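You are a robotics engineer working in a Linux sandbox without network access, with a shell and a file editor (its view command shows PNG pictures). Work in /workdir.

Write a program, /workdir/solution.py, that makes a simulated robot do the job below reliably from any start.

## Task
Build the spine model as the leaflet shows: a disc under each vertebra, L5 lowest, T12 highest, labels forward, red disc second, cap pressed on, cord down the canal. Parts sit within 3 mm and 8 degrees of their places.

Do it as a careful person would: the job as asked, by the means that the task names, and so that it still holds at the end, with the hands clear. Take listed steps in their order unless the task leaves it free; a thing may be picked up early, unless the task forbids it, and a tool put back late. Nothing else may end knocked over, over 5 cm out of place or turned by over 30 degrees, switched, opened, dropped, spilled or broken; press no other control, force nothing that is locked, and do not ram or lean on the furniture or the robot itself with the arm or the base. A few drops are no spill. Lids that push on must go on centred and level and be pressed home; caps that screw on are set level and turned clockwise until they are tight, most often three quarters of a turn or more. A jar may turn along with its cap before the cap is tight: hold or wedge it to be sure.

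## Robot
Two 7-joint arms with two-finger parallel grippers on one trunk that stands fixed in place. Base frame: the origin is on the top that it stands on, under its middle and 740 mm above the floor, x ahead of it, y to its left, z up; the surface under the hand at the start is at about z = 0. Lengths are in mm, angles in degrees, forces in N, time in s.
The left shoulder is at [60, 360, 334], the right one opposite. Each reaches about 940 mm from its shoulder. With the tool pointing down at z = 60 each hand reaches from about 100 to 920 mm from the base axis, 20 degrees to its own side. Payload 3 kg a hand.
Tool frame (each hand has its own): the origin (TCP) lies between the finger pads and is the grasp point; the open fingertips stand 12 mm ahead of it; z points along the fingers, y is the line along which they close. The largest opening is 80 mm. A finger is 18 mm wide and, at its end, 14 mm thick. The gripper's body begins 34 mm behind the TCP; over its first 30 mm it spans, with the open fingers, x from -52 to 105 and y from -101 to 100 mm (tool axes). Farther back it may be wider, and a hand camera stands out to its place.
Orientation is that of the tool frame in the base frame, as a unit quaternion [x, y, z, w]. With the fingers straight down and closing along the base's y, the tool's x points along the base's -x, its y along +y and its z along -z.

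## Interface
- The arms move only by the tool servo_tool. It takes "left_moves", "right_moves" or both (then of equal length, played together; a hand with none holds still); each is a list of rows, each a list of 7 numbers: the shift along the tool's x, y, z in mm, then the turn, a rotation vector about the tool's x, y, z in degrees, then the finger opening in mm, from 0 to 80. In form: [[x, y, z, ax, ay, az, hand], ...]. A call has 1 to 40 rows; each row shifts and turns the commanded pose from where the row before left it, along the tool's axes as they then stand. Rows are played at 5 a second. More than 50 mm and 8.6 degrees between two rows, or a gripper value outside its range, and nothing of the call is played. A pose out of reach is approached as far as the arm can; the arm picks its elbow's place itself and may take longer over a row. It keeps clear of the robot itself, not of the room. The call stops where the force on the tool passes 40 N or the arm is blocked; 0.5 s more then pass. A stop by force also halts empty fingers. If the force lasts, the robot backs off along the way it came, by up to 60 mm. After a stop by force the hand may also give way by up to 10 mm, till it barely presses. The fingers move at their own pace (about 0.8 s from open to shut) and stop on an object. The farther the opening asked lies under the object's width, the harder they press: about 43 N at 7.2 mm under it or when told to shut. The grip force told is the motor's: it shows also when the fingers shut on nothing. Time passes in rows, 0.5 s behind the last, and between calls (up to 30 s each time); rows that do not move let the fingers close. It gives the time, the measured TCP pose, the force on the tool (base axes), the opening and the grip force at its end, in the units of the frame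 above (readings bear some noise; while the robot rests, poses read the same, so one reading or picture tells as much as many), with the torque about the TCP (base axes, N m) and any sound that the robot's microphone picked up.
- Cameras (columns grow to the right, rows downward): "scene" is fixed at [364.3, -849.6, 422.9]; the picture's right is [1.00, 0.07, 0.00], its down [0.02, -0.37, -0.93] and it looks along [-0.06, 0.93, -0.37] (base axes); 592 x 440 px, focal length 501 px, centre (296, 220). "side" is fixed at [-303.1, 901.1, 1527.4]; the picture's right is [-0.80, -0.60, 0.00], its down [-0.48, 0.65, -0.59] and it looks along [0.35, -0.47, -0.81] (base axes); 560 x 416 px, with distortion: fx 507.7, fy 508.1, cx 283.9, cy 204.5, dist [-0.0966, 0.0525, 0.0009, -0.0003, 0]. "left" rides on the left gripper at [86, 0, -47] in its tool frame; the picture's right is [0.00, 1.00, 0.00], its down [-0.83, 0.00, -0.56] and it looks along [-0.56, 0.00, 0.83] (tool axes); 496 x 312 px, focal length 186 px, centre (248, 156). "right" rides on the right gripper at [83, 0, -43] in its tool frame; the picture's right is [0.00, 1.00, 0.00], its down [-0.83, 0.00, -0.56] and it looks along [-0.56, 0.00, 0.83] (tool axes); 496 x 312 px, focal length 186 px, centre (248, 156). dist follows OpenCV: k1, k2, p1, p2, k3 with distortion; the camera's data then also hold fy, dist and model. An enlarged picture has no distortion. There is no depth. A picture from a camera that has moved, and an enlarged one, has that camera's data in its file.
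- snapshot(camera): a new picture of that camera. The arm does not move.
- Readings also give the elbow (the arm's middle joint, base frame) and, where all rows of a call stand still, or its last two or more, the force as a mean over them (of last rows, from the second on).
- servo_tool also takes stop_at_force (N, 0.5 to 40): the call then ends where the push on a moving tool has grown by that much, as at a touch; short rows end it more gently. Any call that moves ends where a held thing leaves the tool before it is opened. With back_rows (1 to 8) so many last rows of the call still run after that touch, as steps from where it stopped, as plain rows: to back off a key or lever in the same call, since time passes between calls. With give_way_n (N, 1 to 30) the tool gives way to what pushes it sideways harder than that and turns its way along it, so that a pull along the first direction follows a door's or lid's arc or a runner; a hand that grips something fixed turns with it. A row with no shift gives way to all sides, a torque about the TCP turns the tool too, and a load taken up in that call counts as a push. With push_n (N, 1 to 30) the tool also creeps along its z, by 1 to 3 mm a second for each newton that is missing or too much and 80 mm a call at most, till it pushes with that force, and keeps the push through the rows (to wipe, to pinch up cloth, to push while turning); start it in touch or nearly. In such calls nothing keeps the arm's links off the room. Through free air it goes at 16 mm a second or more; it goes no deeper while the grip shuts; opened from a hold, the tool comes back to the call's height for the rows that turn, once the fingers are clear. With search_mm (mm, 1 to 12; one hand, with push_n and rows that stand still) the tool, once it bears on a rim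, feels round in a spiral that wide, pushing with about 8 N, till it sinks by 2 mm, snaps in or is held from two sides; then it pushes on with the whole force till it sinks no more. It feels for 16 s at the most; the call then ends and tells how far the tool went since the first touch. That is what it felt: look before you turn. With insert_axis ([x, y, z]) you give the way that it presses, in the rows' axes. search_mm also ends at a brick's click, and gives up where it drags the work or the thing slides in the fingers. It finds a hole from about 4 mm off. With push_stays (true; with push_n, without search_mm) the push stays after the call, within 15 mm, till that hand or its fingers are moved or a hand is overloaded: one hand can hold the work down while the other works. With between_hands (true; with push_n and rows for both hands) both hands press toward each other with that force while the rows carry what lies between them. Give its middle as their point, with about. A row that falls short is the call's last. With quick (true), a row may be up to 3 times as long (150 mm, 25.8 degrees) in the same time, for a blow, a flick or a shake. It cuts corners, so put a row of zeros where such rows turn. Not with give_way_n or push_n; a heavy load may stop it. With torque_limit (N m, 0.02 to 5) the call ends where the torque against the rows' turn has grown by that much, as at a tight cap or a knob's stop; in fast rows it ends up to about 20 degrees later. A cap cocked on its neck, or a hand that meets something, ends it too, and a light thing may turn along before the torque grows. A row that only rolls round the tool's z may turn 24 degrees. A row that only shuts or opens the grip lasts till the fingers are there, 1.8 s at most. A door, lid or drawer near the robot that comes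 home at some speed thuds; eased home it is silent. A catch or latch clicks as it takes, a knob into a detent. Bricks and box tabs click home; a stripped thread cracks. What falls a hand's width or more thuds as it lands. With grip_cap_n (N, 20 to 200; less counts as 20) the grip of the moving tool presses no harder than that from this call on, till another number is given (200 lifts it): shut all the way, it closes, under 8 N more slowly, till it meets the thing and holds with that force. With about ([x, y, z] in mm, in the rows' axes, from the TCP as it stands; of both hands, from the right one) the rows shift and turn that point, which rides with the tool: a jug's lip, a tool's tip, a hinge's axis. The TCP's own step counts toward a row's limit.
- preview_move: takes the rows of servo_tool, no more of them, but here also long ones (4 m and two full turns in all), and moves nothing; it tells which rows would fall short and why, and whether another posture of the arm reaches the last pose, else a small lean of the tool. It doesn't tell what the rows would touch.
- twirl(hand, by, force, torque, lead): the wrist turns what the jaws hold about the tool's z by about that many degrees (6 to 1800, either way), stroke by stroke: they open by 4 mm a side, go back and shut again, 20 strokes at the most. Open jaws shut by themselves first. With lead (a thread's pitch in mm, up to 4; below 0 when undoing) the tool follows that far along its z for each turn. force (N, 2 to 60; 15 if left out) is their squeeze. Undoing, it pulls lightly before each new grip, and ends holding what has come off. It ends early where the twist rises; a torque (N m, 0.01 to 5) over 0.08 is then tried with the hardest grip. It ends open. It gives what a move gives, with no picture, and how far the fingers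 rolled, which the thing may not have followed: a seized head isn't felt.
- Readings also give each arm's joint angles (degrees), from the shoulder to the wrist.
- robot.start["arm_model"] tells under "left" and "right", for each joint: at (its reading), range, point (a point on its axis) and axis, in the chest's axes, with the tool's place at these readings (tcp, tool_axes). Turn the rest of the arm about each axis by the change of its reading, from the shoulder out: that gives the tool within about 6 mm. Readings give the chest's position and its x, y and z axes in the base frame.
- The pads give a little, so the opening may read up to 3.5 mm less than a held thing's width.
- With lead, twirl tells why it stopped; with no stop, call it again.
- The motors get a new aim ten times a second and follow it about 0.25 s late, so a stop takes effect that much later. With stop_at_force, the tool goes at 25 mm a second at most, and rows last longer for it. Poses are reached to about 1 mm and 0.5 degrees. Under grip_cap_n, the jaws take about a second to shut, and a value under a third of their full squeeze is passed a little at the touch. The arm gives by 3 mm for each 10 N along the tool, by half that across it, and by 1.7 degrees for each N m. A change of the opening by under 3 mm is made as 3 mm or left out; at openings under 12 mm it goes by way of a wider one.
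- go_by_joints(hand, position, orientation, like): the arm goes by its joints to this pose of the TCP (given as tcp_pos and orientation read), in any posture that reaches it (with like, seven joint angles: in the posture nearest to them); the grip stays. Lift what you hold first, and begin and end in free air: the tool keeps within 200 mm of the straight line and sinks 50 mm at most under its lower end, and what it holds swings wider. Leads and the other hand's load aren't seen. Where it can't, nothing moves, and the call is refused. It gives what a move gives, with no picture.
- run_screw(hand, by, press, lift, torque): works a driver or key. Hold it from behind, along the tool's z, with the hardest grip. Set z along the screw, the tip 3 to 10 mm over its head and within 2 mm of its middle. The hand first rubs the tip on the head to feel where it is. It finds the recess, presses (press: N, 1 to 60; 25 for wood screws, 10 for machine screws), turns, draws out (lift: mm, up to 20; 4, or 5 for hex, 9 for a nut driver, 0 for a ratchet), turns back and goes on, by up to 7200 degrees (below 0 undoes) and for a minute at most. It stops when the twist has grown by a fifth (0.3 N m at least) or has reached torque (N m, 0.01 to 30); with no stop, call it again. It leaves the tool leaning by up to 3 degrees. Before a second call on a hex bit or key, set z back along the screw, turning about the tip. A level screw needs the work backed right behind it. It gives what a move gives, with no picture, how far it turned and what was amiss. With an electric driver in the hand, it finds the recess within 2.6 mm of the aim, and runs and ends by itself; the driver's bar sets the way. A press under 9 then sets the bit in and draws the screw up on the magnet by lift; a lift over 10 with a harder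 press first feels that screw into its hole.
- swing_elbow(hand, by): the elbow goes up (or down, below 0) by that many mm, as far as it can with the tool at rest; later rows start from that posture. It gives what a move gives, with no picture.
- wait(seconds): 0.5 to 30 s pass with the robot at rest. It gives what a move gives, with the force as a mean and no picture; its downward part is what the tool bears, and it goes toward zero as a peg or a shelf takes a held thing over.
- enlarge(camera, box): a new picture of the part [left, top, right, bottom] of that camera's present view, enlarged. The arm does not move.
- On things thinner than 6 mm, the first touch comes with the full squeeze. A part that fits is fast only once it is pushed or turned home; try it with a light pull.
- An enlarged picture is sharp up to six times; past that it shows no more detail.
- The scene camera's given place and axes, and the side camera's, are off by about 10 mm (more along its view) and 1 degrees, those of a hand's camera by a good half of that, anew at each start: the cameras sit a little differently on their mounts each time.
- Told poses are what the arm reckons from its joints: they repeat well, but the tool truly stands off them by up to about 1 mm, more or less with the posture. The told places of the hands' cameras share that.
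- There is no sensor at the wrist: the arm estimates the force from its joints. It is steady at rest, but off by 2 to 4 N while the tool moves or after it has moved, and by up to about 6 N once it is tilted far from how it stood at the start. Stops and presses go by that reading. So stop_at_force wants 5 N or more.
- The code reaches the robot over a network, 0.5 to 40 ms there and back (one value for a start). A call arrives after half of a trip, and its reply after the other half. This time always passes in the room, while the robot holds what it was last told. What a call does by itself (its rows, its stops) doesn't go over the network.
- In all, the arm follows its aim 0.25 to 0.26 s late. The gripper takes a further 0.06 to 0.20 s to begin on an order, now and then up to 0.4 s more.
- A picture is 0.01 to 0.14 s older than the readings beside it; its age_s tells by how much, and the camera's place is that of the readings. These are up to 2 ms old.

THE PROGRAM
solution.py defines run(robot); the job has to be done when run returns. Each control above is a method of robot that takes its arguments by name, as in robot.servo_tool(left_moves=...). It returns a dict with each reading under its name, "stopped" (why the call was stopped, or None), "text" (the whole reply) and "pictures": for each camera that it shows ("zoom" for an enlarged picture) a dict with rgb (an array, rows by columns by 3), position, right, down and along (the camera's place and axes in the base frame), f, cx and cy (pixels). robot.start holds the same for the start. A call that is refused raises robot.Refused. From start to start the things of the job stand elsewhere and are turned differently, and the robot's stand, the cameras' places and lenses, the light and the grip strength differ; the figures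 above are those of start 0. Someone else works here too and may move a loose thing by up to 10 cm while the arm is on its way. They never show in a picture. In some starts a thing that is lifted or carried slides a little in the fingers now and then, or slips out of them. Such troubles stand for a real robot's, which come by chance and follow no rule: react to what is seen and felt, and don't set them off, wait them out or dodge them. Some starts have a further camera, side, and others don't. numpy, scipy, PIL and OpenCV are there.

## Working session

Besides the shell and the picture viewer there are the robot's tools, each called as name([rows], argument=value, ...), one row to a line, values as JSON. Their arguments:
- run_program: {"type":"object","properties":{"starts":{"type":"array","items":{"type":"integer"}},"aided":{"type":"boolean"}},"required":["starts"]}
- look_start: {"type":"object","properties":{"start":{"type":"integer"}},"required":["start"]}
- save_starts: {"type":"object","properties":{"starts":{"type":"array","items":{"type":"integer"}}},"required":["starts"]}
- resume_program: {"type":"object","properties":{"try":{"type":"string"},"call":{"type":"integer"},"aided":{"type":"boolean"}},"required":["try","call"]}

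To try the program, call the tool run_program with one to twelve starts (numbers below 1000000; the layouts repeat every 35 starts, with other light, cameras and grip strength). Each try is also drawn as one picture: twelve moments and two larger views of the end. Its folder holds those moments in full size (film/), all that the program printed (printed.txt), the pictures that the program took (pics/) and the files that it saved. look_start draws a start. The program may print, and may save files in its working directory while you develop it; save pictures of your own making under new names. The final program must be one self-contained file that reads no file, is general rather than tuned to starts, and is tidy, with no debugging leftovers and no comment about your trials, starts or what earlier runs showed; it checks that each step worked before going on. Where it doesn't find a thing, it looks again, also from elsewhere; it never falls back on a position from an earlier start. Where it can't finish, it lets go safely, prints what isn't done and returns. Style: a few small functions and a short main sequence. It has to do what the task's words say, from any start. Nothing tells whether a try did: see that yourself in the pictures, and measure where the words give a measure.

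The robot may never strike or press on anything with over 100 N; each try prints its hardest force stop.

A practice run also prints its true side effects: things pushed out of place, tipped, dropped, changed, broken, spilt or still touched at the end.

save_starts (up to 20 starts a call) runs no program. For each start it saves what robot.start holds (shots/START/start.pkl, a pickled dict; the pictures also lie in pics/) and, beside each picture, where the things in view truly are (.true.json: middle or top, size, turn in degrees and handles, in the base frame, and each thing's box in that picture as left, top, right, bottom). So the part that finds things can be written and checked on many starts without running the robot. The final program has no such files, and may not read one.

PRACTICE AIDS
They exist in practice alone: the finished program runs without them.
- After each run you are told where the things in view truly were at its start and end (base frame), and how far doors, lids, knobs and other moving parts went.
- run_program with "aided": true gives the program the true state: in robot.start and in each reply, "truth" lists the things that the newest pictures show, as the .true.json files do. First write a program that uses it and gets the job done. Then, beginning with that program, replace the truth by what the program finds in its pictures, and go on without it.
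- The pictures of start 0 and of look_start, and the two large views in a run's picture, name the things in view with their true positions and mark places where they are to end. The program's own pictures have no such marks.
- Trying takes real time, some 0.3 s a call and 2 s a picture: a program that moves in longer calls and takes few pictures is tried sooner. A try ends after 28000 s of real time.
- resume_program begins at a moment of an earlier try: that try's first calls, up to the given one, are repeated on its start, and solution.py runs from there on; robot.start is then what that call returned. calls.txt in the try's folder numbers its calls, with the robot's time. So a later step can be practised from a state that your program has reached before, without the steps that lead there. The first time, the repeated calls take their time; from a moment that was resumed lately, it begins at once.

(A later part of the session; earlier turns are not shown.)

```bash
cd /workdir && ls . dev src && wc -l src/*.py && cat src/a_head.py src/b_chain.py src/c_arm.py
```

```text
.:
__pycache__
dev
pics
runs
shots
solution.py
src
start0

dev:
build.sh
data.py
ed.py
exp1.py
exp2.py
exp3.py
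fake.py
feas.py
feas2.py
feas3.py
feas4.py
fix.pkl
grid.py
hook.py
lg.sh
lib.py
lib0.py
main1.py
main_data.py
mont.py
pic.py
pp.py
sum.sh
t.py
t1.py
t2.py
tab.py
v1.py
v2.py
v3.py
v4.py
v5.py
v6.py

src:
a_head.py
b_chain.py
c_arm.py
d_pic.py
e_parts.py
f_job.py
g_mount.py
   62 src/a_head.py
   89 src/b_chain.py
  221 src/c_arm.py
  159 src/d_pic.py
  240 src/e_parts.py
  244 src/f_job.py
  173 src/g_mount.py
 1188 total
"""Builds the spine model: discs and vertebrae onto the rod, the cap on top, the cord down the canal."""
import itertools
from collections import namedtuple
from copy import copy

import cv2
import numpy as np
from scipy import ndimage
from scipy.optimize import least_squares
from scipy.spatial.transform import Rotation

UP = np.array([0.0, 0.0, 1.0])


class Trouble(Exception):
    """A step did not work."""


# ---------------------------------------------------------------- poses (4 x 4 matrices, mm and degrees)

def pose(place=(0, 0, 0), turn=(0, 0, 0)):
    T = np.eye(4)
    T[:3, :3] = Rotation.from_rotvec(turn, degrees=True).as_matrix()
    T[:3, 3] = place
    return T


def flat(place, yaw):
    return pose(place, (0, 0, yaw))


def tool(place, heading, tilt):
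    """Tool pose whose hand leans by tilt toward heading; the camera is then on top, at the opposite side."""
    return flat(place, heading) @ pose(turn=(0, 180 + tilt, 0))


def shifted(T, by):
    return pose(by) @ T


def apply(T, points):
    return np.asarray(points, float) @ T[:3, :3].T + T[:3, 3]


def turn_of(T):
    return Rotation.from_matrix(T[..., :3, :3]).as_rotvec(degrees=True)


def bearing(v):
    return np.degrees(np.arctan2(v[1], v[0]))


def lean(T):
    return np.degrees(np.arccos(np.clip(T[2, 2], -1, 1)))


def norm(v):
    return np.linalg.norm(v, axis=-1)


inv = np.linalg.inv


# ---------------------------------------------------------------- the arms' shape and reach

# Balls (x, y, z, radius) that cover the hand, its camera and the fingers, in the tool frame.
HAND = [(0, y, z, r) for y in (-78, -39, 0, 39, 78) for z, r in ((-58, 27), (-100, 33))] + [
    (0, -70, -140, 30), (0, 70, -140, 30), (90, 0, -60, 20), (55, 0, -85, 10), (-40, 0, -68, 17), (0, -42, -5, 16), (0, 42, -5, 16)]
POST = [((-5, 0, 110), (-190, 0, 880), 26), ((-90, 0, 95), (55, 0, 95), 32), ((0, 0, 0), (0, 0, 50), 58)]


def to_segment(points, a, b):
    a, d = np.asarray(a, float), np.subtract(b, a)
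    along = np.clip((points - a) @ d / max(d @ d, 1e-9), 0, 1)
    return norm(points - a - along[..., None] * d)


class Chain:
    """One arm's joints, and balls that cover its links. Every method takes a batch of postures."""

    def __init__(self, model, chest):
        self.zero = np.array(model['at'])
        self.low, self.high = np.array(model['range']).T
        p = self.points = np.array(model['point']) + chest
        a = self.axes = np.array(model['axis']) / norm(model['axis'])[:, None]
        self.tip = pose(np.add(model['tcp'], chest), turn_of(np.array(model['tool_axes']).T))
        self.shoulder = p[0]
        forearm, side = a[4] * ((p[3] - p[4]) @ a[4]), a[0, 2] * a[5]
        balls = [(0, p[0] + k * a[1], 58) for k in (-70, 0, 70)]
        balls += [(0, p[0] - k * UP - j * a[0, 2] * a[1], r) for k, j, r in
                  ((70, 45, 58), (130, 10, 57), (180, 0, 57), (220, 0, 60), (270, 0, 67), (320, 0, 73))]
        balls += [(1, (p[0] + p[2]) / 2, 60), (2, p[3] + 55 * a[3], 60), (2, p[3] - 55 * a[3], 60)]
        balls += [(3, p[4] + k * forearm, 58) for k in (0.95, 0.75)]
        balls += [(4, p[4] + k * forearm + j * side, r) for k, j, r in
                  ((0.55, 0, 58), (0.4, 50, 45), (0.25, 80, 35), (0.12, 80, 42), (0, 80, 52), (0, 10, 50))]
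        balls += [(5, apply(self.tip, (0, 0, z)), 48) for z in (-140, -190, -240)]
        self.bare = balls
        self.carry([])

    def carry(self, load):
        """Sets the balls, in the tool's frame, that ride with the hand."""
        balls = self.bare + [(6, apply(self.tip, b[:3]), b[3]) for b in HAND + load]
        self.link, self.centres, self.radii = (np.array(v) for v in zip(*balls))

    def frames(self, q):
        """The motion of each link from the start posture: (postures, 7, 4, 4)."""
        q = np.atleast_2d(q)
        T = np.zeros(q.shape + (4, 4))
        turns = ((q - self.zero)[..., None] * self.axes).reshape(-1, 3)
        T[..., :3, :3] = Rotation.from_rotvec(turns, degrees=True).as_matrix().reshape(-1, 7, 3, 3)
        T[..., :3, 3] = self.points - np.einsum('njab,jb->nja', T[..., :3, :3], self.points)
        T[..., 3, 3] = 1
        for j in range(1, 7):
            T[:, j] = T[:, j - 1] @ T[:, j]
        return T

    def tools(self, q):
        return self.frames(q)[:, 6] @ self.tip

    def balls(self, q):
        T = self.frames(q)[:, self.link]
        return np.einsum('njab,jb->nja', T[..., :3, :3], self.centres) + T[..., :3, 3]

    def solve(self, goal, q, steps=40):
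        """Postures for the goal, each found from its own first guess, and which of them do reach it."""
        q = np.array(np.atleast_2d(q), float)
        for _ in range(steps):
            T = self.frames(q)
            now = T[:, 6] @ self.tip
            miss = np.hstack([(goal[:3, 3] - now[:, :3, 3]) / 300, np.radians(turn_of(goal @ inv(now)))])
            axes = np.einsum('njab,jb->nja', T[..., :3, :3], self.axes)
            points = np.einsum('njab,jb->nja', T[..., :3, :3], self.points) + T[..., :3, 3]
            J = np.concatenate([np.cross(axes, now[:, None, :3, 3] - points) / 300, axes], 2)
            for _ in range(2):
                step = (J @ np.linalg.solve(J.transpose(0, 2, 1) @ J + 1e-3 * np.eye(6), miss[..., None]))[..., 0]
                J = J * ~((q <= self.low) & (step < 0) | (q >= self.high) & (step > 0))[..., None]
            step /= np.maximum(1, np.abs(step).max(1, keepdims=True) / 0.4)
            q = np.clip(q + np.degrees(step), self.low, self.high)
        return q, norm(miss) < 0.003

    def slack(self, q):
        """Degrees left to the nearest end of a joint."""
        return np.minimum(q - self.low, self.high - q).min(-1)

    def own_gap(self, balls):
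        """Room between the wrist or hand and the arm's own column and foot."""
        inner, outer = self.link <= 1, self.link >= 4
        gaps = (norm(balls[:, outer, None] - balls[:, None, inner]) - self.radii[inner]).min(2)
        heel = self.shoulder * (1, 1, 0) - (75, 0, 0)
        return (np.minimum(gaps, norm(balls[:, outer] - heel) - 100) - self.radii[outer]).min(1)

# ---------------------------------------------------------------- moving

TILT = 34            # at this lean the hand's camera looks straight down, and the rod passes the hand
FLY_Z = 400
BODY_GAP = 33        # the robot keeps at least this far from itself
EASY = 12            # a route with so many mm to spare is an easy one
ROD_TOP = 321


class Room:
    """What the arms have to keep off."""

    def __init__(self):
        self.stand = None        # pose of the rod's foot
        self.middle = -50        # y between the two trays
        self.leaflet = pose((440, 400, 0))       # the middle of its lower edge; it leans back toward the wall
        self.seen = {}           # where each part was last seen

    def gap(self, balls, hand, at_rod):
        x, y, z = np.moveaxis(balls, -1, 0)
        behind = apply(inv(self.leaflet), balls)[..., 0]
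        leaflet = np.max([(0.62 * z - 8 - behind) / 1.2, z - 268, self.middle + 30 - y], 0)
        gaps = [np.clip(self.leaflet[0, 3] + 210, 600, 650) - x, leaflet, np.where(hand, np.inf, z - 36)]
        if self.stand is not None:
            sacrum = to_segment(balls, *apply(self.stand, [(-35, 5, 80), (35, 5, 80)])) - 22
            rod = to_segment(balls, *apply(self.stand, [(0, 0, 0), (0, 0, ROD_TOP)])) - 18
            spine = to_segment(balls, *apply(self.stand, [(0, 25, 130), (0, 25, ROD_TOP - 40)])) - 48
            gaps += [sacrum, np.where(hand & at_rod, np.inf, np.minimum(rod, spine))]
        return np.min(gaps, 0)


def between(a, b, step, turn_step=8):
    """Poses on the straight way from a (left out) to b."""
    shift, turn = b[:3, 3] - a[:3, 3], turn_of(inv(a) @ b)
    n = max(1, int(np.ceil(max(norm(shift) / step, norm(turn) / turn_step))))
    return [shifted(a @ pose(turn=turn * k / n), shift * k / n) for k in range(1, n + 1)]


class Arm:
    def __init__(self, robot, side, room):
        self.robot, self.side, self.room = robot, side, room
        self.sign = 1 if side == 'left' else -1
        self.chain = Chain(robot.start['arm_model'][side], robot.start['chest position'])
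        self.other = None
        self.random = np.random.default_rng(0)
        self.opening = 80
        self.part = self.load = None         # the held part, and its pose in the tool's frame
        self.read(robot.start)
        self.told_mount = inv(self.T) @ told_pose(robot.start['pictures'][side])
        self.camera_fix, self.white = np.eye(4), 1

    def read(self, reply):
        self.T = pose(reply[self.side + '_tcp_pos'])
        self.T[:3, :3] = Rotation.from_quat(reply[self.side + '_orientation']).as_matrix()
        self.q = np.array(reply[self.side + '_joint angles'])
        self.width = reply[self.side + '_grip_width']
        self.force = np.array(reply[self.side + '_ft_force'])
        self.heard = reply.get('text', '').partition('heard:')[2].partition('\n')[0]
        if self.part and (self.width < 3 or 'left the tool' in (reply['stopped'] or '')):
            name = self.part.name
            self.room.seen[name] = self.T[:3, 3] * (1, 1, 0)
            self.hold(None)
            raise Trouble(f'{name} slipped out of the fingers')
        return reply

    def hold(self, part, load=None):
        self.part, self.load = part, load
        self.chain.carry([(*apply(load, ball[:3]), ball[3]) for ball in part.balls] if part else [])

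    def rows(self, rows, **options):
        """Plays the rows; tells whether they ran to their end."""
        for k in range(0, len(rows), 40):
            moves = [[*map(float, row), float(self.opening)] for row in rows[k:k + 40]]
            if self.read(self.robot.servo_tool(**{self.side + '_moves': moves}, **options))['stopped']:
                return False
        return True

    def move(self, *route, step=40, touch=None):
        """Goes straight from pose to pose. With touch it stops at that force, and tells whether it got through."""
        path = [self.T]
        for goal in route:
            path += between(path[-1], goal, step)
        steps = [inv(a) @ b for a, b in zip(path, path[1:])]
        through = self.rows([[*s[:3, 3], *turn_of(s)] for s in steps], **({'stop_at_force': touch} if touch else {}))
        miss = inv(self.T) @ path[-1]
        if not touch and (norm(miss[:3, 3]) > 12 or norm(turn_of(miss)) > 5):
            note('short', miss[:3, 3], turn_of(miss), self.q.round(), self.T[:3, 3])  #D
            raise Trouble(f'the {self.side} arm did not get where it was sent')
        return through

    def rise(self, by, **options):
        return self.move(shifted(self.T, by * UP), **options)

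    def grip(self, opening):
        self.hold(None)
        self.opening = min(80, opening)
        self.rows([[0] * 6])

    def home(self):
        """The pose high over this arm's tray."""
        return tool((390, self.room.middle + 420 * self.sign, FLY_Z), 0, TILT)

    def margin(self, q, at_rod):
        """How many mm each posture has to spare: to the robot itself, to the room and to the joints' ends."""
        chain, other = self.chain, self.other.chain
        balls = chain.balls(q)
        body = [to_segment(balls, a, b) - r for a, b, r in POST]
        body.append((norm(balls[:, :, None] - other.balls(self.other.q)[0]) - other.radii).min(2))
        own = np.minimum((np.min(body, 0) - chain.radii)[:, chain.link > 0].min(1), chain.own_gap(balls)) - BODY_GAP
        own = np.maximum(own, (own + 8) / 5)       # the robot guards itself, so a little less is worth a try
        room = (self.room.gap(balls, chain.link == 6, at_rod) - chain.radii)[:, chain.link > 0].min(1)
        return np.min([own, room, 3 * (chain.slack(q) - 1)], 0)

    def trace(self, q, route, at_rod):
        """The least margin on the route for each posture that it is begun in, and the postures at its end."""
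        least = np.full(len(q), np.inf)
        for a, b in zip(route[:1] + route, route):
            for goal in between(a, b, 45, 14):
                q, reached = self.chain.solve(goal, q, 4)
                least = np.minimum(least, np.where(reached, self.margin(q, at_rod), -np.inf))
        return least, q

    def spare(self, route, at_rod=False, via=()):
        """The least margin on the route and on the straight way to it from where the arm is."""
        there, q = self.trace(self.q[None], [self.T, *via, route[0]], False)
        return min(there, self.trace(q, route, at_rod)[0])[0]

    def postures(self, route, at_rod=False):
        """Postures at the route's first pose from which the whole route is clear, and their margins."""
        guesses = self.random.uniform((-150, -60, -150, 80, -130, 0, -200), (150, 90, 150, 170, 130, 150, 110), (100, 7))
        q, reached = self.chain.solve(route[-1], np.vstack([self.q, guesses]))
        best = q[np.argsort(np.where(reached, -self.margin(q, at_rod), np.inf))[:16]]
        q, reached = self.chain.solve(route[-1], np.vstack([q[reached], *self.random.normal(best, 12, (4, 16, 7))]), 8)
        q = q[reached & (self.margin(q, at_rod) > 0)]
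        if not len(q):
            return q, np.zeros(0)
        q = self.trace(q, route[::-1], at_rod)[1]
        least = self.trace(q, route, at_rod)[0]
        return q[least > 0], least[least > 0]

    def ease(self, route, at_rod=False):
        return self.postures(route, at_rod)[1].max(initial=-1)

    def begin(self, route, at_rod=False):
        """Goes to the route's first pose, in a posture from which the rest is clear."""
        way = between(self.T, route[0], 40)
        arc = [shifted(way[(len(way) - 1) // 2], abs(self.T - route[0])[2, 3] / 2 * UP)]
        if self.spare(route, at_rod, arc) > EASY:
            guess = self.trace(self.q[None], [self.T, *arc, route[0]], False)[1][0]  #D
            self.move(*arc, route[0])
            if np.abs(guess - self.q).max() > 15: note('drift', (self.q - guess).round())  #D
        if self.spare(route, at_rod) > EASY:
            return self.move(route[0])
        q, least = self.postures(route, at_rod)
        for k in np.argsort(0.04 * norm(q - self.q) - np.minimum(least, 2 * EASY))[:15:3]:
            if self.spare(route, at_rod) < min(EASY, least[k] - 5):
                self.swing(q[k])
                note('swung', self.side, self.spare(route, at_rod), least[k], len(q), self.q.round())  #D
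        if self.spare(route, at_rod) < -5:
            raise Trouble(f'the {self.side} arm finds no clear way')
        return self.move(route[0])

    def judge(self, ways):
        """The least margin and the cost of each way through the joints' space."""
        q = np.linspace(ways[:, :-1], ways[:, 1:], int(np.abs(np.diff(ways[0], axis=0)).max() / 7) + 3)[1:]
        T, hand = self.chain.tools(q.reshape(-1, 7)), self.chain.link == 6
        lowest = (self.chain.balls(q.reshape(-1, 7))[:, hand, 2] - self.chain.radii[hand]).min(1)
        margins = np.minimum(self.margin(q.reshape(-1, 7), False), lowest - 30)
        astray = np.maximum(0, np.abs(T[:, :3, 3] - (330, self.room.middle, 350)) - (130, 450, 150)).sum(1)
        tipped = 1 - T[:, 2, :3] @ self.load[:3, 2] if self.part else 0
        costs = np.maximum(0, 2 * EASY - margins) ** 2 + astray + 1000 * tipped
        length = norm(np.diff(ways, axis=1)).sum(1)
        return margins.reshape(q.shape[:3]).min((0, 2)), costs.reshape(q.shape[:3]).mean((0, 2)) + 0.3 * length

    def swing(self, goal):
        """Goes by the joints to a posture, if the way there can be bent till it is clear."""
        way, here = np.linspace(self.q, goal, 5), self.margin(self.q[None], False)[0]
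        bends = np.sin(np.outer(np.arange(5), (1, 2, 3)) * np.pi / 4) * (1, 0.5, 0.3)
        for k in range(30):
            ways = way + bends @ self.random.normal(size=(30, 3, 7)) * np.linspace(0, 25, 30)[:, None, None]
            least, costs = self.judge(ways)
            way, least = ways[costs.argmin()], least[costs.argmin()]
            if k > 6 and least > min(EASY, here - 2):
                break
        note('way', k, least, here, costs.min())  #D
        if least > min(0, here - 2):
            # In short steps, since the robot picks its own way for a long one.
            all(self.step_to(q) for a, b in zip(way, way[1:]) for q in np.linspace(a, b, int(np.abs(b - a).max() / 26) + 2)[1:])

    def step_to(self, q):
        T = self.chain.tools(q)[0]
        try:
            reply = self.robot.go_by_joints(hand=self.side, position=T[:3, 3].tolist(), like=q.tolist(),
                                            orientation=Rotation.from_matrix(T[:3, :3]).as_quat().tolist())
        except self.robot.Refused:
            return False
        stopped = self.read(reply)['stopped']
        if stopped or np.abs(self.q - q).max() > 12: note('joints off', q.round(), self.q.round(), self.margin(self.q[None], False), T[:3, 3])  #D
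        return not stopped and norm(self.chain.balls(q) - self.chain.balls(self.q)).max() < 35

    def camera(self, T):
        return T @ self.told_mount @ self.camera_fix

    def eye_over(self, T, place):
        """The tool's pose, shifted sideways till its camera stands straight over the place."""
        return shifted(T, (place - self.camera(T)[:3, 3]) * (1, 1, 0))

    def picture(self, around=None, radius=0):
        """The hand camera's whole view, or a close-up of a ball in the room."""
        if around is None:
            return Picture(self.robot.snapshot(camera=self.side)['pictures'][self.side], self.camera_fix, self.white)
        whole = Picture(self.robot.start['pictures'][self.side])
        whole.pose = self.camera(self.T)
        ring = whole.pixels(around + radius * np.vstack([whole.pose[:3, :2].T, -whole.pose[:3, :2].T]))
        size = np.array(whole.rgb.shape[1::-1])
        half = size * np.clip((np.ptp(ring, axis=0) / size).max(), 1 / 6, 0.9) / 2
        middle = np.clip(ring.mean(0), half, size - half)
        reply = self.robot.enlarge(camera=self.side, box=[*(middle - half).tolist(), *(middle + half).tolist()])
        return Picture(reply['pictures']['zoom'], self.camera_fix, self.white)
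```

```bash
cd /workdir && cat src/d_pic.py src/e_parts.py
```

```text
# ---------------------------------------------------------------- pictures

# Hue, its tolerance and the least saturation of each colour.
COLOURS = {'purple': (277, 30, 0.25), 'blue': (216, 14, 0.45), 'green': (133, 28, 0.3), 'yellow': (49, 14, 0.55),
           'orange': (25, 10, 0.58), 'red': (0, 15, 0.45), 'sky': (194, 18, 0.1), 'cream': (45, 25, 0.05)}
LEVELS = {'L5': 'purple', 'L4': 'blue', 'L3': 'green', 'L2': 'yellow', 'L1': 'orange', 'T12': 'red'}


def told_pose(data):
    T = pose(data['position'])
    T[:3, :3] = Rotation.from_matrix(np.column_stack([data['right'], data['down'], data['along']])).as_matrix()
    return T


class Picture:
    def __init__(self, data, fix=np.eye(4), white=1):
        self.rgb = np.minimum((data['rgb'] + 1.0) / white, 256 / np.max(white)).astype(np.float32)
        self.f, self.centre = data['f'], np.array([data['cx'], data['cy']])
        self.told = told_pose(data)
        self.pose = self.told @ fix

    def pixels(self, points):
        p = apply(inv(self.pose), points)
        return self.centre + self.f * p[..., :2] / np.maximum(p[..., 2:], 1)

    def colours(self, points):
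        """The colour seen at each point of a grid of points; black outside the picture."""
        return cv2.remap(self.rgb, (self.pixels(points) - 0.5).astype(np.float32), None, cv2.INTER_LINEAR)

    def without_greys(self):
        tints = copy(self)
        tints.rgb = self.rgb - self.rgb.min(2, keepdims=True) + 1
        return tints


def coloured(rgb, colour, pale=1):
    hue, tolerance, least = COLOURS[colour]
    h, s, v = cv2.split(cv2.cvtColor(rgb, cv2.COLOR_RGB2HSV))
    return (np.abs((h - hue + 180) % 360 - 180) < tolerance) & (s > least * pale) & (v > 25)


class Plan:
    """What a picture shows on the x-y plane of a pose, as a square map around the pose's origin."""

    def __init__(self, picture, T, half, mm):
        steps = np.arange(-half, half + mm / 2, mm)
        self.mm = mm
        self.points = apply(T, np.stack([*np.meshgrid(steps, steps), np.zeros((len(steps),) * 2)], -1))
        self.rgb = picture.colours(self.points)
        self.value = self.rgb.max(2)

    def ring(self, inner, outer):
        n = int(outer / self.mm)
        r = np.hypot(*np.mgrid[-n:n + 1, -n:n + 1]) * self.mm
        return ((r >= inner) & (r <= outer)).astype(np.uint8)

    def mean(self, values, inner, outer):
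        """The mean of a map over a ring around each of its points."""
        ring = self.ring(inner, outer)
        return cv2.filter2D(values.astype(np.float32), -1, ring / ring.sum(), borderType=cv2.BORDER_CONSTANT)

    def tinted(self):
        return np.ptp(self.rgb, axis=2) > 10 + 0.12 * self.value

    def busy(self):
        """Where something stands or an edge runs: anything but a plain grey surface."""
        shade = ndimage.gaussian_filter(np.log(self.value + 30), 1)
        steep = cv2.morphologyEx(shade, cv2.MORPH_GRADIENT, np.ones((3, 3))) > 0.2
        return steep | self.tinted() | (self.value < 0.3 * np.median(self.value))

    def blobs(self, mask, least, most, seeds=True):
        """The points of each patch of the mask whose area lies between the bounds and that holds a seed."""
        labels, _ = ndimage.label(mask)
        areas = np.bincount(labels.ravel()) * self.mm ** 2
        return [self.points[labels == k] for k in np.unique(labels[mask & seeds]) if least < areas[k] < most]


def pose_along(points):
    """The level pose in the middle of the points, with its x along their greatest spread."""
    return flat(points.mean(0), bearing(np.linalg.eigh(np.cov(points[:, :2].T))[1][:, 1]))


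# ---------------------------------------------------------------- fitting outlines
# An outline is an array (n, 2, 3): points, and level normals that lead from the plain side of the edge to the other.

def oval(a, b, z=0):
    angle = np.linspace(0, 2 * np.pi, 72, endpoint=False)
    normals = np.column_stack([np.cos(angle), np.sin(angle), 0 * angle])
    stretched = normals * (a, b, 0)
    return np.stack([stretched / norm(stretched)[:, None] * (a, b, 0) + z * UP, normals], 1)


def line(a, b, n):
    normal = np.cross(UP, np.subtract(b, a))
    return np.stack(np.broadcast_arrays(np.linspace(a, b, n + 2)[1:-1], normal / norm(normal)), 1)


def box(a, b):
    corners = np.array([(a, b, 0), (-a, b, 0), (-a, -b, 0), (a, -b, 0), (a, b, 0)])
    return np.vstack([line(p, q, int(1.6 * norm(q - p))) for p, q in zip(corners, corners[1:])])


def inward(outline):
    return outline * [[1], [-1]]


def silhouette(rings, eye):
    """The outline that a pile of level ovals shows to an eye above it."""
    ovals = np.array([oval(*ring) for ring in rings])
    rays = ovals[:, :, 0] - eye
    outermost = np.argmax((rays * ovals[:, :, 1]).sum(-1) / -rays[..., 2], 0)
    return ovals[outermost, np.arange(len(outermost))]


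def edges(picture, T, outline, reach):
    """The outline's points that have an edge within reach, and for each the first clear one along its normal."""
    points, normals = outline[:, :1], outline[:, 1:]
    pixel = norm((picture.pose - T)[:3, 3]) / picture.f
    blur = max(0.7 * pixel, reach / 12)
    steps = np.arange(-reach - 2 * blur, reach + 2 * blur, blur / 4)
    strips = [picture.colours(apply(T, points + steps[:, None] * normals + k * blur * np.cross(UP, normals)))
              for k in (-2, -1, 0, 1, 2)]
    slope = norm(ndimage.gaussian_filter1d(np.log(np.mean(strips, 0) + 30), 4, axis=1, order=1))
    peak = (slope > np.roll(slope, 1, 1)) & (slope >= np.roll(slope, -1, 1)) & (np.abs(steps) <= reach)
    clear = peak & (slope > np.maximum(0.008, 0.45 * (slope * peak).max(1, keepdims=True)))
    found = clear.any(1) & (np.min(strips, (0, 2, 3)) > 0)
    return outline[found], (points[:, 0] + steps[clear.argmax(1), None] * normals[:, 0])[found]


def tamed(misses):
    """Misses over 1 count for little more than 1."""
    return misses / (1 + misses ** 2) ** 0.4


def fit(pictures, T, outline_for, play, reaches=(2.5, 1.2, 0.7)):
    """The pose near T that lays an outline on the pictures' edges, and the share of the outline that then lies on one.

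    outline_for gives the outline for an eye at a place in the thing's frame; play tells how far each of the
    pose's three shifts and three turns may be off.
    """
    change = np.zeros(6)
    for reach in reaches:
        now, matches, count = T @ pose(change[:3], change[3:]), [], 0
        for picture in pictures:
            whole = outline_for(apply(inv(now), picture.pose[:3, 3]))
            outline, seen = edges(picture, now, whole, reach)
            at, along = (picture.pixels(apply(now, seen + k * np.cross(UP, outline[:, 1]))) for k in (0, 1))
            across = (along - at)[:, ::-1] * (1, -1) / norm(along - at)[:, None] ** 2
            matches.append((picture, outline[:, 0], at, across))
            count += len(whole)

        def misses(x):
            moved = T @ pose(x[:3], x[3:])
            return np.concatenate([((picture.pixels(apply(moved, points)) - at) * across).sum(1)
                                   for picture, points, at, across in matches]) * 5 / reach
        change = least_squares(lambda x: np.append(2 * x / play, tamed(misses(x))), change, ftol=1e-4).x
    return T @ pose(change[:3], change[3:]), np.sum(np.abs(misses(change)) < 2) / count


# ---------------------------------------------------------------- the parts

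HOLE, ROD, STRIP = box(5.2, 3.2), box(4.8, 2.85), box(64.5, 9.3)
STRIP_PLACE = np.array([0, -40, 12])       # the middle of the colour strip, from the rod's foot
SACRUM_TOP, CANAL_Y, CANAL_TOP, TRAY_FLOOR = 100, 27.5, 300, 4

# The tool's pose in the part's frame, the part's width there, how unwelcome the grasp is, and whether it serves at the rod.
Grasp = namedtuple('Grasp', 'pose width cost mounts')


def pinch(corner, heading, tilt):
    """The tool's pose with the lowest edge of the fingertips at the given place."""
    return tool(corner, heading, tilt) @ pose((9 * min(1, tilt / 20), 0, -12))


def grid(xs, ys, z):
    return np.stack(np.broadcast_arrays(*np.meshgrid(xs, ys), z), -1)


def holes(picture, around, half, z):
    """Rough poses of the small dark oblongs that lie in a bright face."""
    plan = Plan(picture, pose((*around[:2], z)), half, 0.7)
    value = cv2.blur(plan.value, (3, 3))
    dark = plan.value < 0.7 * cv2.morphologyEx(value, cv2.MORPH_CLOSE, plan.ring(0, 5))
    framed = plan.mean(value, 0, 2.5) < 0.75 * cv2.erode(value, plan.ring(8, 11))
    return [pose_along(blob) for blob in plan.blobs(dark, 20, 100, framed)]


class Part:
    """A part's frame lies in the middle of its top; x runs along its hole, y to the spine's back."""
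    side = 'right'                   # the arm that handles it
    eye = (0, 0, 0)                  # the point over which the camera stands to look at it
    balls = [(0, 0, -8, 22)]
    core, radius = (0, 0, 0), 31     # what a picture of its outline takes in
    middle, span = (0, 0, 0), 55     # what a picture of all of it and of the fingers' places takes in
    share = 0.6                      # so much of its outline has to be seen
    play, slide = (2, 2, 4, 3, 3, 5), (2, 2, 1, 2, 2, 5)       # how far its pose may be off, lying and held
    clearance = 7                    # the fingers open so much wider than it is
    turns = range(0, 360, 45)        # the ways round in which it may be mounted
    headroom = 22                    # it is brought in this far over its entry

    def settled(self, T):
        """The measured pose, laid level on the table or the tray's floor if it nearly lies so."""
        floor = min((0, TRAY_FLOOR), key=lambda z: abs(z + self.lying - T[2, 3]))
        rise = T[2, 3] - floor - self.lying
        return flat(T[:3, 3] - 0.75 * rise * UP, bearing(T[:, 0])) if abs(rise) < 3 and lean(T) < 4 else T

    def turned_like(self, T, other):
        return T

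    def entry(self, stand, turn):
        return stand @ flat((ROD_TOP + self.height) * UP, turn)

    def travel(self):
        """How far under its entry it is led: to just over its place, or as far as the hand passes the rod."""
        return min(76, ROD_TOP + self.height - self.top - 3)

    def sits(self, picture, stand):
        """Whether the picture shows it in its place."""
        place = stand @ pose(self.top * UP)
        seen, share = fit([picture], place, self.outline, (0.5, 0.5, 10, 0.01, 0.01, 2), (3, 1.5, 1))
        note('seat', (inv(place) @ seen)[:3, 3], share, self.has_colour(picture, seen))  #D
        return self.has_colour(picture, seen) and share > 0.25 and abs(seen[2, 3] - self.top) < 5

    def out_of_sight(self, T, held):
        """The tool's pose, turned so that the held part leaves the view straight down free."""
        return T


class Disc(Part):
    height = lying = 10
    turns = (0, 180)
    rings = [(21.8, 15.7, 0), (23, 16.5, -5), (21.8, 15.7, -10)]

    def __init__(self, name, colour):
        self.name, self.colour = name, colour
        self.grasps = []
        for heading, skew, tilt in itertools.product((90, 270, 0, 180), (0, -22, 22), (TILT, 47, 15)):
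            turned = flat((0, 0, 0), heading + skew)
            self.grasps.append(Grasp(turned @ pinch((2, 0, -8.3), 0, tilt), 2 * norm(turned[:2, 1] * self.rings[1][:2]),
                                     abs(skew) / 7 + (tilt != TILT), tilt == TILT))

    def spot(self, picture, around, half):
        return [T for T in holes(picture, around, half, 13) if self.has_colour(picture, T)]

    def turned_like(self, T, other):
        return min((T @ flat((0, 0, 0), turn) for turn in self.turns), key=lambda U: norm(turn_of(inv(other) @ U)))

    def has_colour(self, picture, T):
        return coloured(picture.colours(apply(T, oval(14, 11)[None, :, 0])), self.colour).mean() > 0.5

    def sits(self, picture, stand):
        return self.has_colour(picture, stand @ pose(self.top * UP))

    def face(self, eye):
        return np.vstack([oval(*self.rings[0]), HOLE])

    def outline(self, eye):
        return np.vstack([silhouette(self.rings, eye), HOLE])


class Vertebra(Disc):
    height = lying = 24
    side, middle, span, clearance, turns = 'left', (0, 22, 0), 64, 12, (0,)
    balls = [(0, 0, -10, 25), (-25, 32, -8, 20), (25, 32, -8, 20), (0, 52, -8, 20)]

    def __init__(self, name, colour):
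        self.name, self.colour = name, colour
        level = list(LEVELS).index(name)
        a, b = 25.5 - 1.17 * level, 17.65 - 0.51 * level
        self.rings = [(a, b, 0), (a, b, -self.height)]
        self.grasps = []
        for heading, tilt in itertools.product((90, 270), (TILT, 43, 17, 0)):
            cost = abs(tilt - TILT) / 17 + 2 * (tilt > TILT)
            for skew in (0, -20, 20):
                width = 2 * norm(flat((0, 0, 0), skew)[:2, 0] * (a, b))
                self.grasps.append(Grasp(tool((0, 0, 5 if tilt > TILT else -1), heading + skew, tilt), width,
                                         cost + abs(skew) / 5, tilt in (TILT, 17)))
            if tilt <= TILT:
                self.grasps.append(Grasp(tool((0, 58, -1), heading, tilt), 9, cost + 1, False))

    def spot(self, picture, around, half):
        found = []
        for hole, flip in itertools.product(holes(picture, around, half, 28), (0, 180)):
            points = apply(hole @ flat((0, 0, 0), flip), grid(np.arange(-18, 19), np.arange(55, 75), -8))
            tip = points[coloured(picture.colours(points), self.colour)]
            if len(tip) > 25:
                T = flat(hole[:3, 3], bearing(tip.mean(0) - hole[:3, 3]) - 90)
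                arch = picture.colours(apply(T, grid((-12, -10, 10, 12), (22, 26, 30), -5)))
                found += [T] * bool(coloured(arch, 'cream').mean() > 0.5)
        return found

    def has_colour(self, picture, T):
        return coloured(picture.colours(apply(T, grid(np.arange(-9, 10), np.arange(58, 72), -8))), self.colour).sum() > 20

    sits = Part.sits

    def outline(self, eye):
        return np.vstack([silhouette(self.rings, eye), self.face(eye)])

    def out_of_sight(self, T, held):
        process_ahead = held[0, 1] > 0
        return shifted(T @ pose(turn=(0, 10 - (180 - lean(T)), 0)), 15 * UP) if process_ahead else T


class Cap(Part):
    height = lying = 24
    name, share, clearance, play = 'the cap', 0.33, 10, (2, 2, 3, 0.5, 0.5, 0.1)
    top, slide = 329, (2, 2, 0.5, 0.5, 0.5, 0.1)
    rings = [(11.5, 11.5, 0), (13.4, 13.4, -2), (13.4, 13.4, -24)]
    grasps = [Grasp(pinch((2, 0, -10), heading, tilt), 27, tilt != TILT, tilt == TILT)
              for heading, tilt in itertools.product(range(0, 360, 20), (TILT, 47, 15))]

    def spot(self, picture, around, half):
        plan = Plan(picture, pose((*around[:2], 26)), half, 1)
        shade = np.log(plan.value + 20)
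        rim = plan.mean(shade, 14, 16) - plan.mean(shade, 11, 13)
        dark = cv2.dilate(cv2.blur(plan.value, (3, 3)), plan.ring(0, 8)) < 0.7 * plan.mean(plan.value, 20, 45)
        grey = plan.mean(plan.tinted() | (plan.value == 0), 0, 14) < 0.1
        return [pose(p) for p in plan.points[(rim == ndimage.maximum_filter(rim, 9)) & (rim > 0.15) & dark & grey]]

    def face(self, eye):
        return inward(silhouette(self.rings, eye))

    outline = face

    def has_colour(self, picture, T):
        inside, outside = (np.median(picture.colours(apply(T, oval(r, r)[None, :, 0]))) for r in (8, 20))
        return inside < 0.7 * outside


class Cord(Part):
    """Its frame lies at its tip, and y runs to its head."""
    name, middle, radius, span, share, clearance, play = 'the cord', (0, 85, 0), 105, 115, 0.5, 16, (2, 0.1, 4, 1, 0.01, 5)
    length, lying, headroom, top, slide = 186, 14, 55, 317, (2, 0.01, 0.01, 0.01, 0.01, 5)
    core, eye, balls = middle, (40, 85, 0), [(0, y, 0, 14) for y in range(10, 186, 24)]
    grasps = [Grasp(pinch((0, 110, -depth), 90, tilt), 10, abs(tilt - TILT) / 10 + 2 * (depth < 11), True)
              for tilt in (TILT, 45, 20) for depth in (11, 6.5)]

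    def spot(self, picture, around, half):
        plan = Plan(picture, pose((*around[:2], 18)), half + 90, 1)
        found = []
        for blob in plan.blobs(coloured(plan.rgb, 'yellow'), 1400, 3000):
            T = pose_along(blob) @ flat((0, 0, 0), 90)
            y = apply(inv(T), blob)[:, 1]
            if y.max() > -y.min():
                T, y = T @ flat((0, 0, 0), 180), -y
            found += [T @ pose((0, (y.max() + y.min() - self.length) / 2, 0))] * bool(abs(np.ptp(y) - self.length) < 18)
        return found

    def face(self, eye):
        return np.vstack([line((-5, 18, 0), (-5, 160, 0), 50), line((5, 160, 0), (5, 18, 0), 50)])

    def outline(self, eye):
        return np.vstack([line((-5, 18, 0), (-5, 90, 0), 50), line((5, 90, 0), (5, 18, 0), 50)])

    def entry(self, stand, turn):
        return stand @ flat((0, CANAL_Y, CANAL_TOP), turn) @ pose(turn=(90, 0, 0))

    def travel(self):
        return 55

    def sits(self, picture, stand):
        place = stand @ pose((0, CANAL_Y, self.top))
        head = [(8.5, 8.5, 0), (10, 10, -2), (10, 10, -14)]
        seen, share = fit([picture], place, lambda eye: silhouette(head, eye), (0.5, 0.5, 10, 0.01, 0.01, 0.01), (3, 1.5, 1))
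        note('seat', (inv(place) @ seen)[:3, 3], share)  #D
        yellow = coloured(picture.colours(apply(seen, oval(6, 6)[None, :, 0])), 'yellow').mean()
        return yellow > 0.7 and share > 0.25 and abs(seen[2, 3] - self.top) < 5


def spot_stand(picture, around, half):
    """The pose of the rod's foot, told from the colour strip on the stand's base, or None."""
    plan = Plan(picture, pose((*around[:2], STRIP_PLACE[2])), half + 80, 2)
    shares = [np.sqrt(np.abs(plan.mean(coloured(plan.rgb, colour, 0.6), 0, 10))) for colour in LEVELS.values()]
    best, strip = 2.2, None
    for yaw in range(0, 360, 3):
        steps = np.outer(2.5 - np.arange(6), flat((0, 0, 0), yaw)[1::-1, 0]) * 21.3 / plan.mm
        score = sum(np.roll(share, step, (0, 1)) for share, step in zip(shares, steps.round().astype(int)))
        if score.max() > best:
            best, strip = score.max(), flat(plan.points.reshape(-1, 3)[score.argmax()], yaw)
    if strip is not None:
        strip = fit([picture.without_greys()], strip, lambda eye: STRIP, (5, 5, 0.01, 0.001, 0.001, 5), (5, 3, 1.5))[0]
        return flat(apply(strip, -STRIP_PLACE) * (1, 1, 0), bearing(strip[:, 0]))


def spot_leaflet(picture, middle):
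    """The pose of the middle of the leaflet's lower edge: the sharpest long step from dark to bright behind the tray."""
    def step(T):
        shade = np.log(picture.colours(apply(T, grid((-14, -9, -4, 4, 9, 14), np.arange(-150, 150, 10), 0))).mean(2) + 30)
        return np.quantile(shade[:, 3:].min(1) - shade[:, :3].max(1), 0.3)
    return max((flat((x, middle + 300, 0), yaw) for x in range(350, 540, 3) for yaw in range(-14, 15, 2)), key=step)


def see(part, picture, around, half):
    """Every part of this kind that the picture shows lying near a place, the surest first."""
    fits = [fit([picture], T, part.face, (4, 4, 1.5, 1, 1, 8), (4, 2, 1.5)) for T in part.spot(picture, around, half)]
    return [T for T, share in sorted(fits, key=lambda f: -f[1]) if share > part.share]
```

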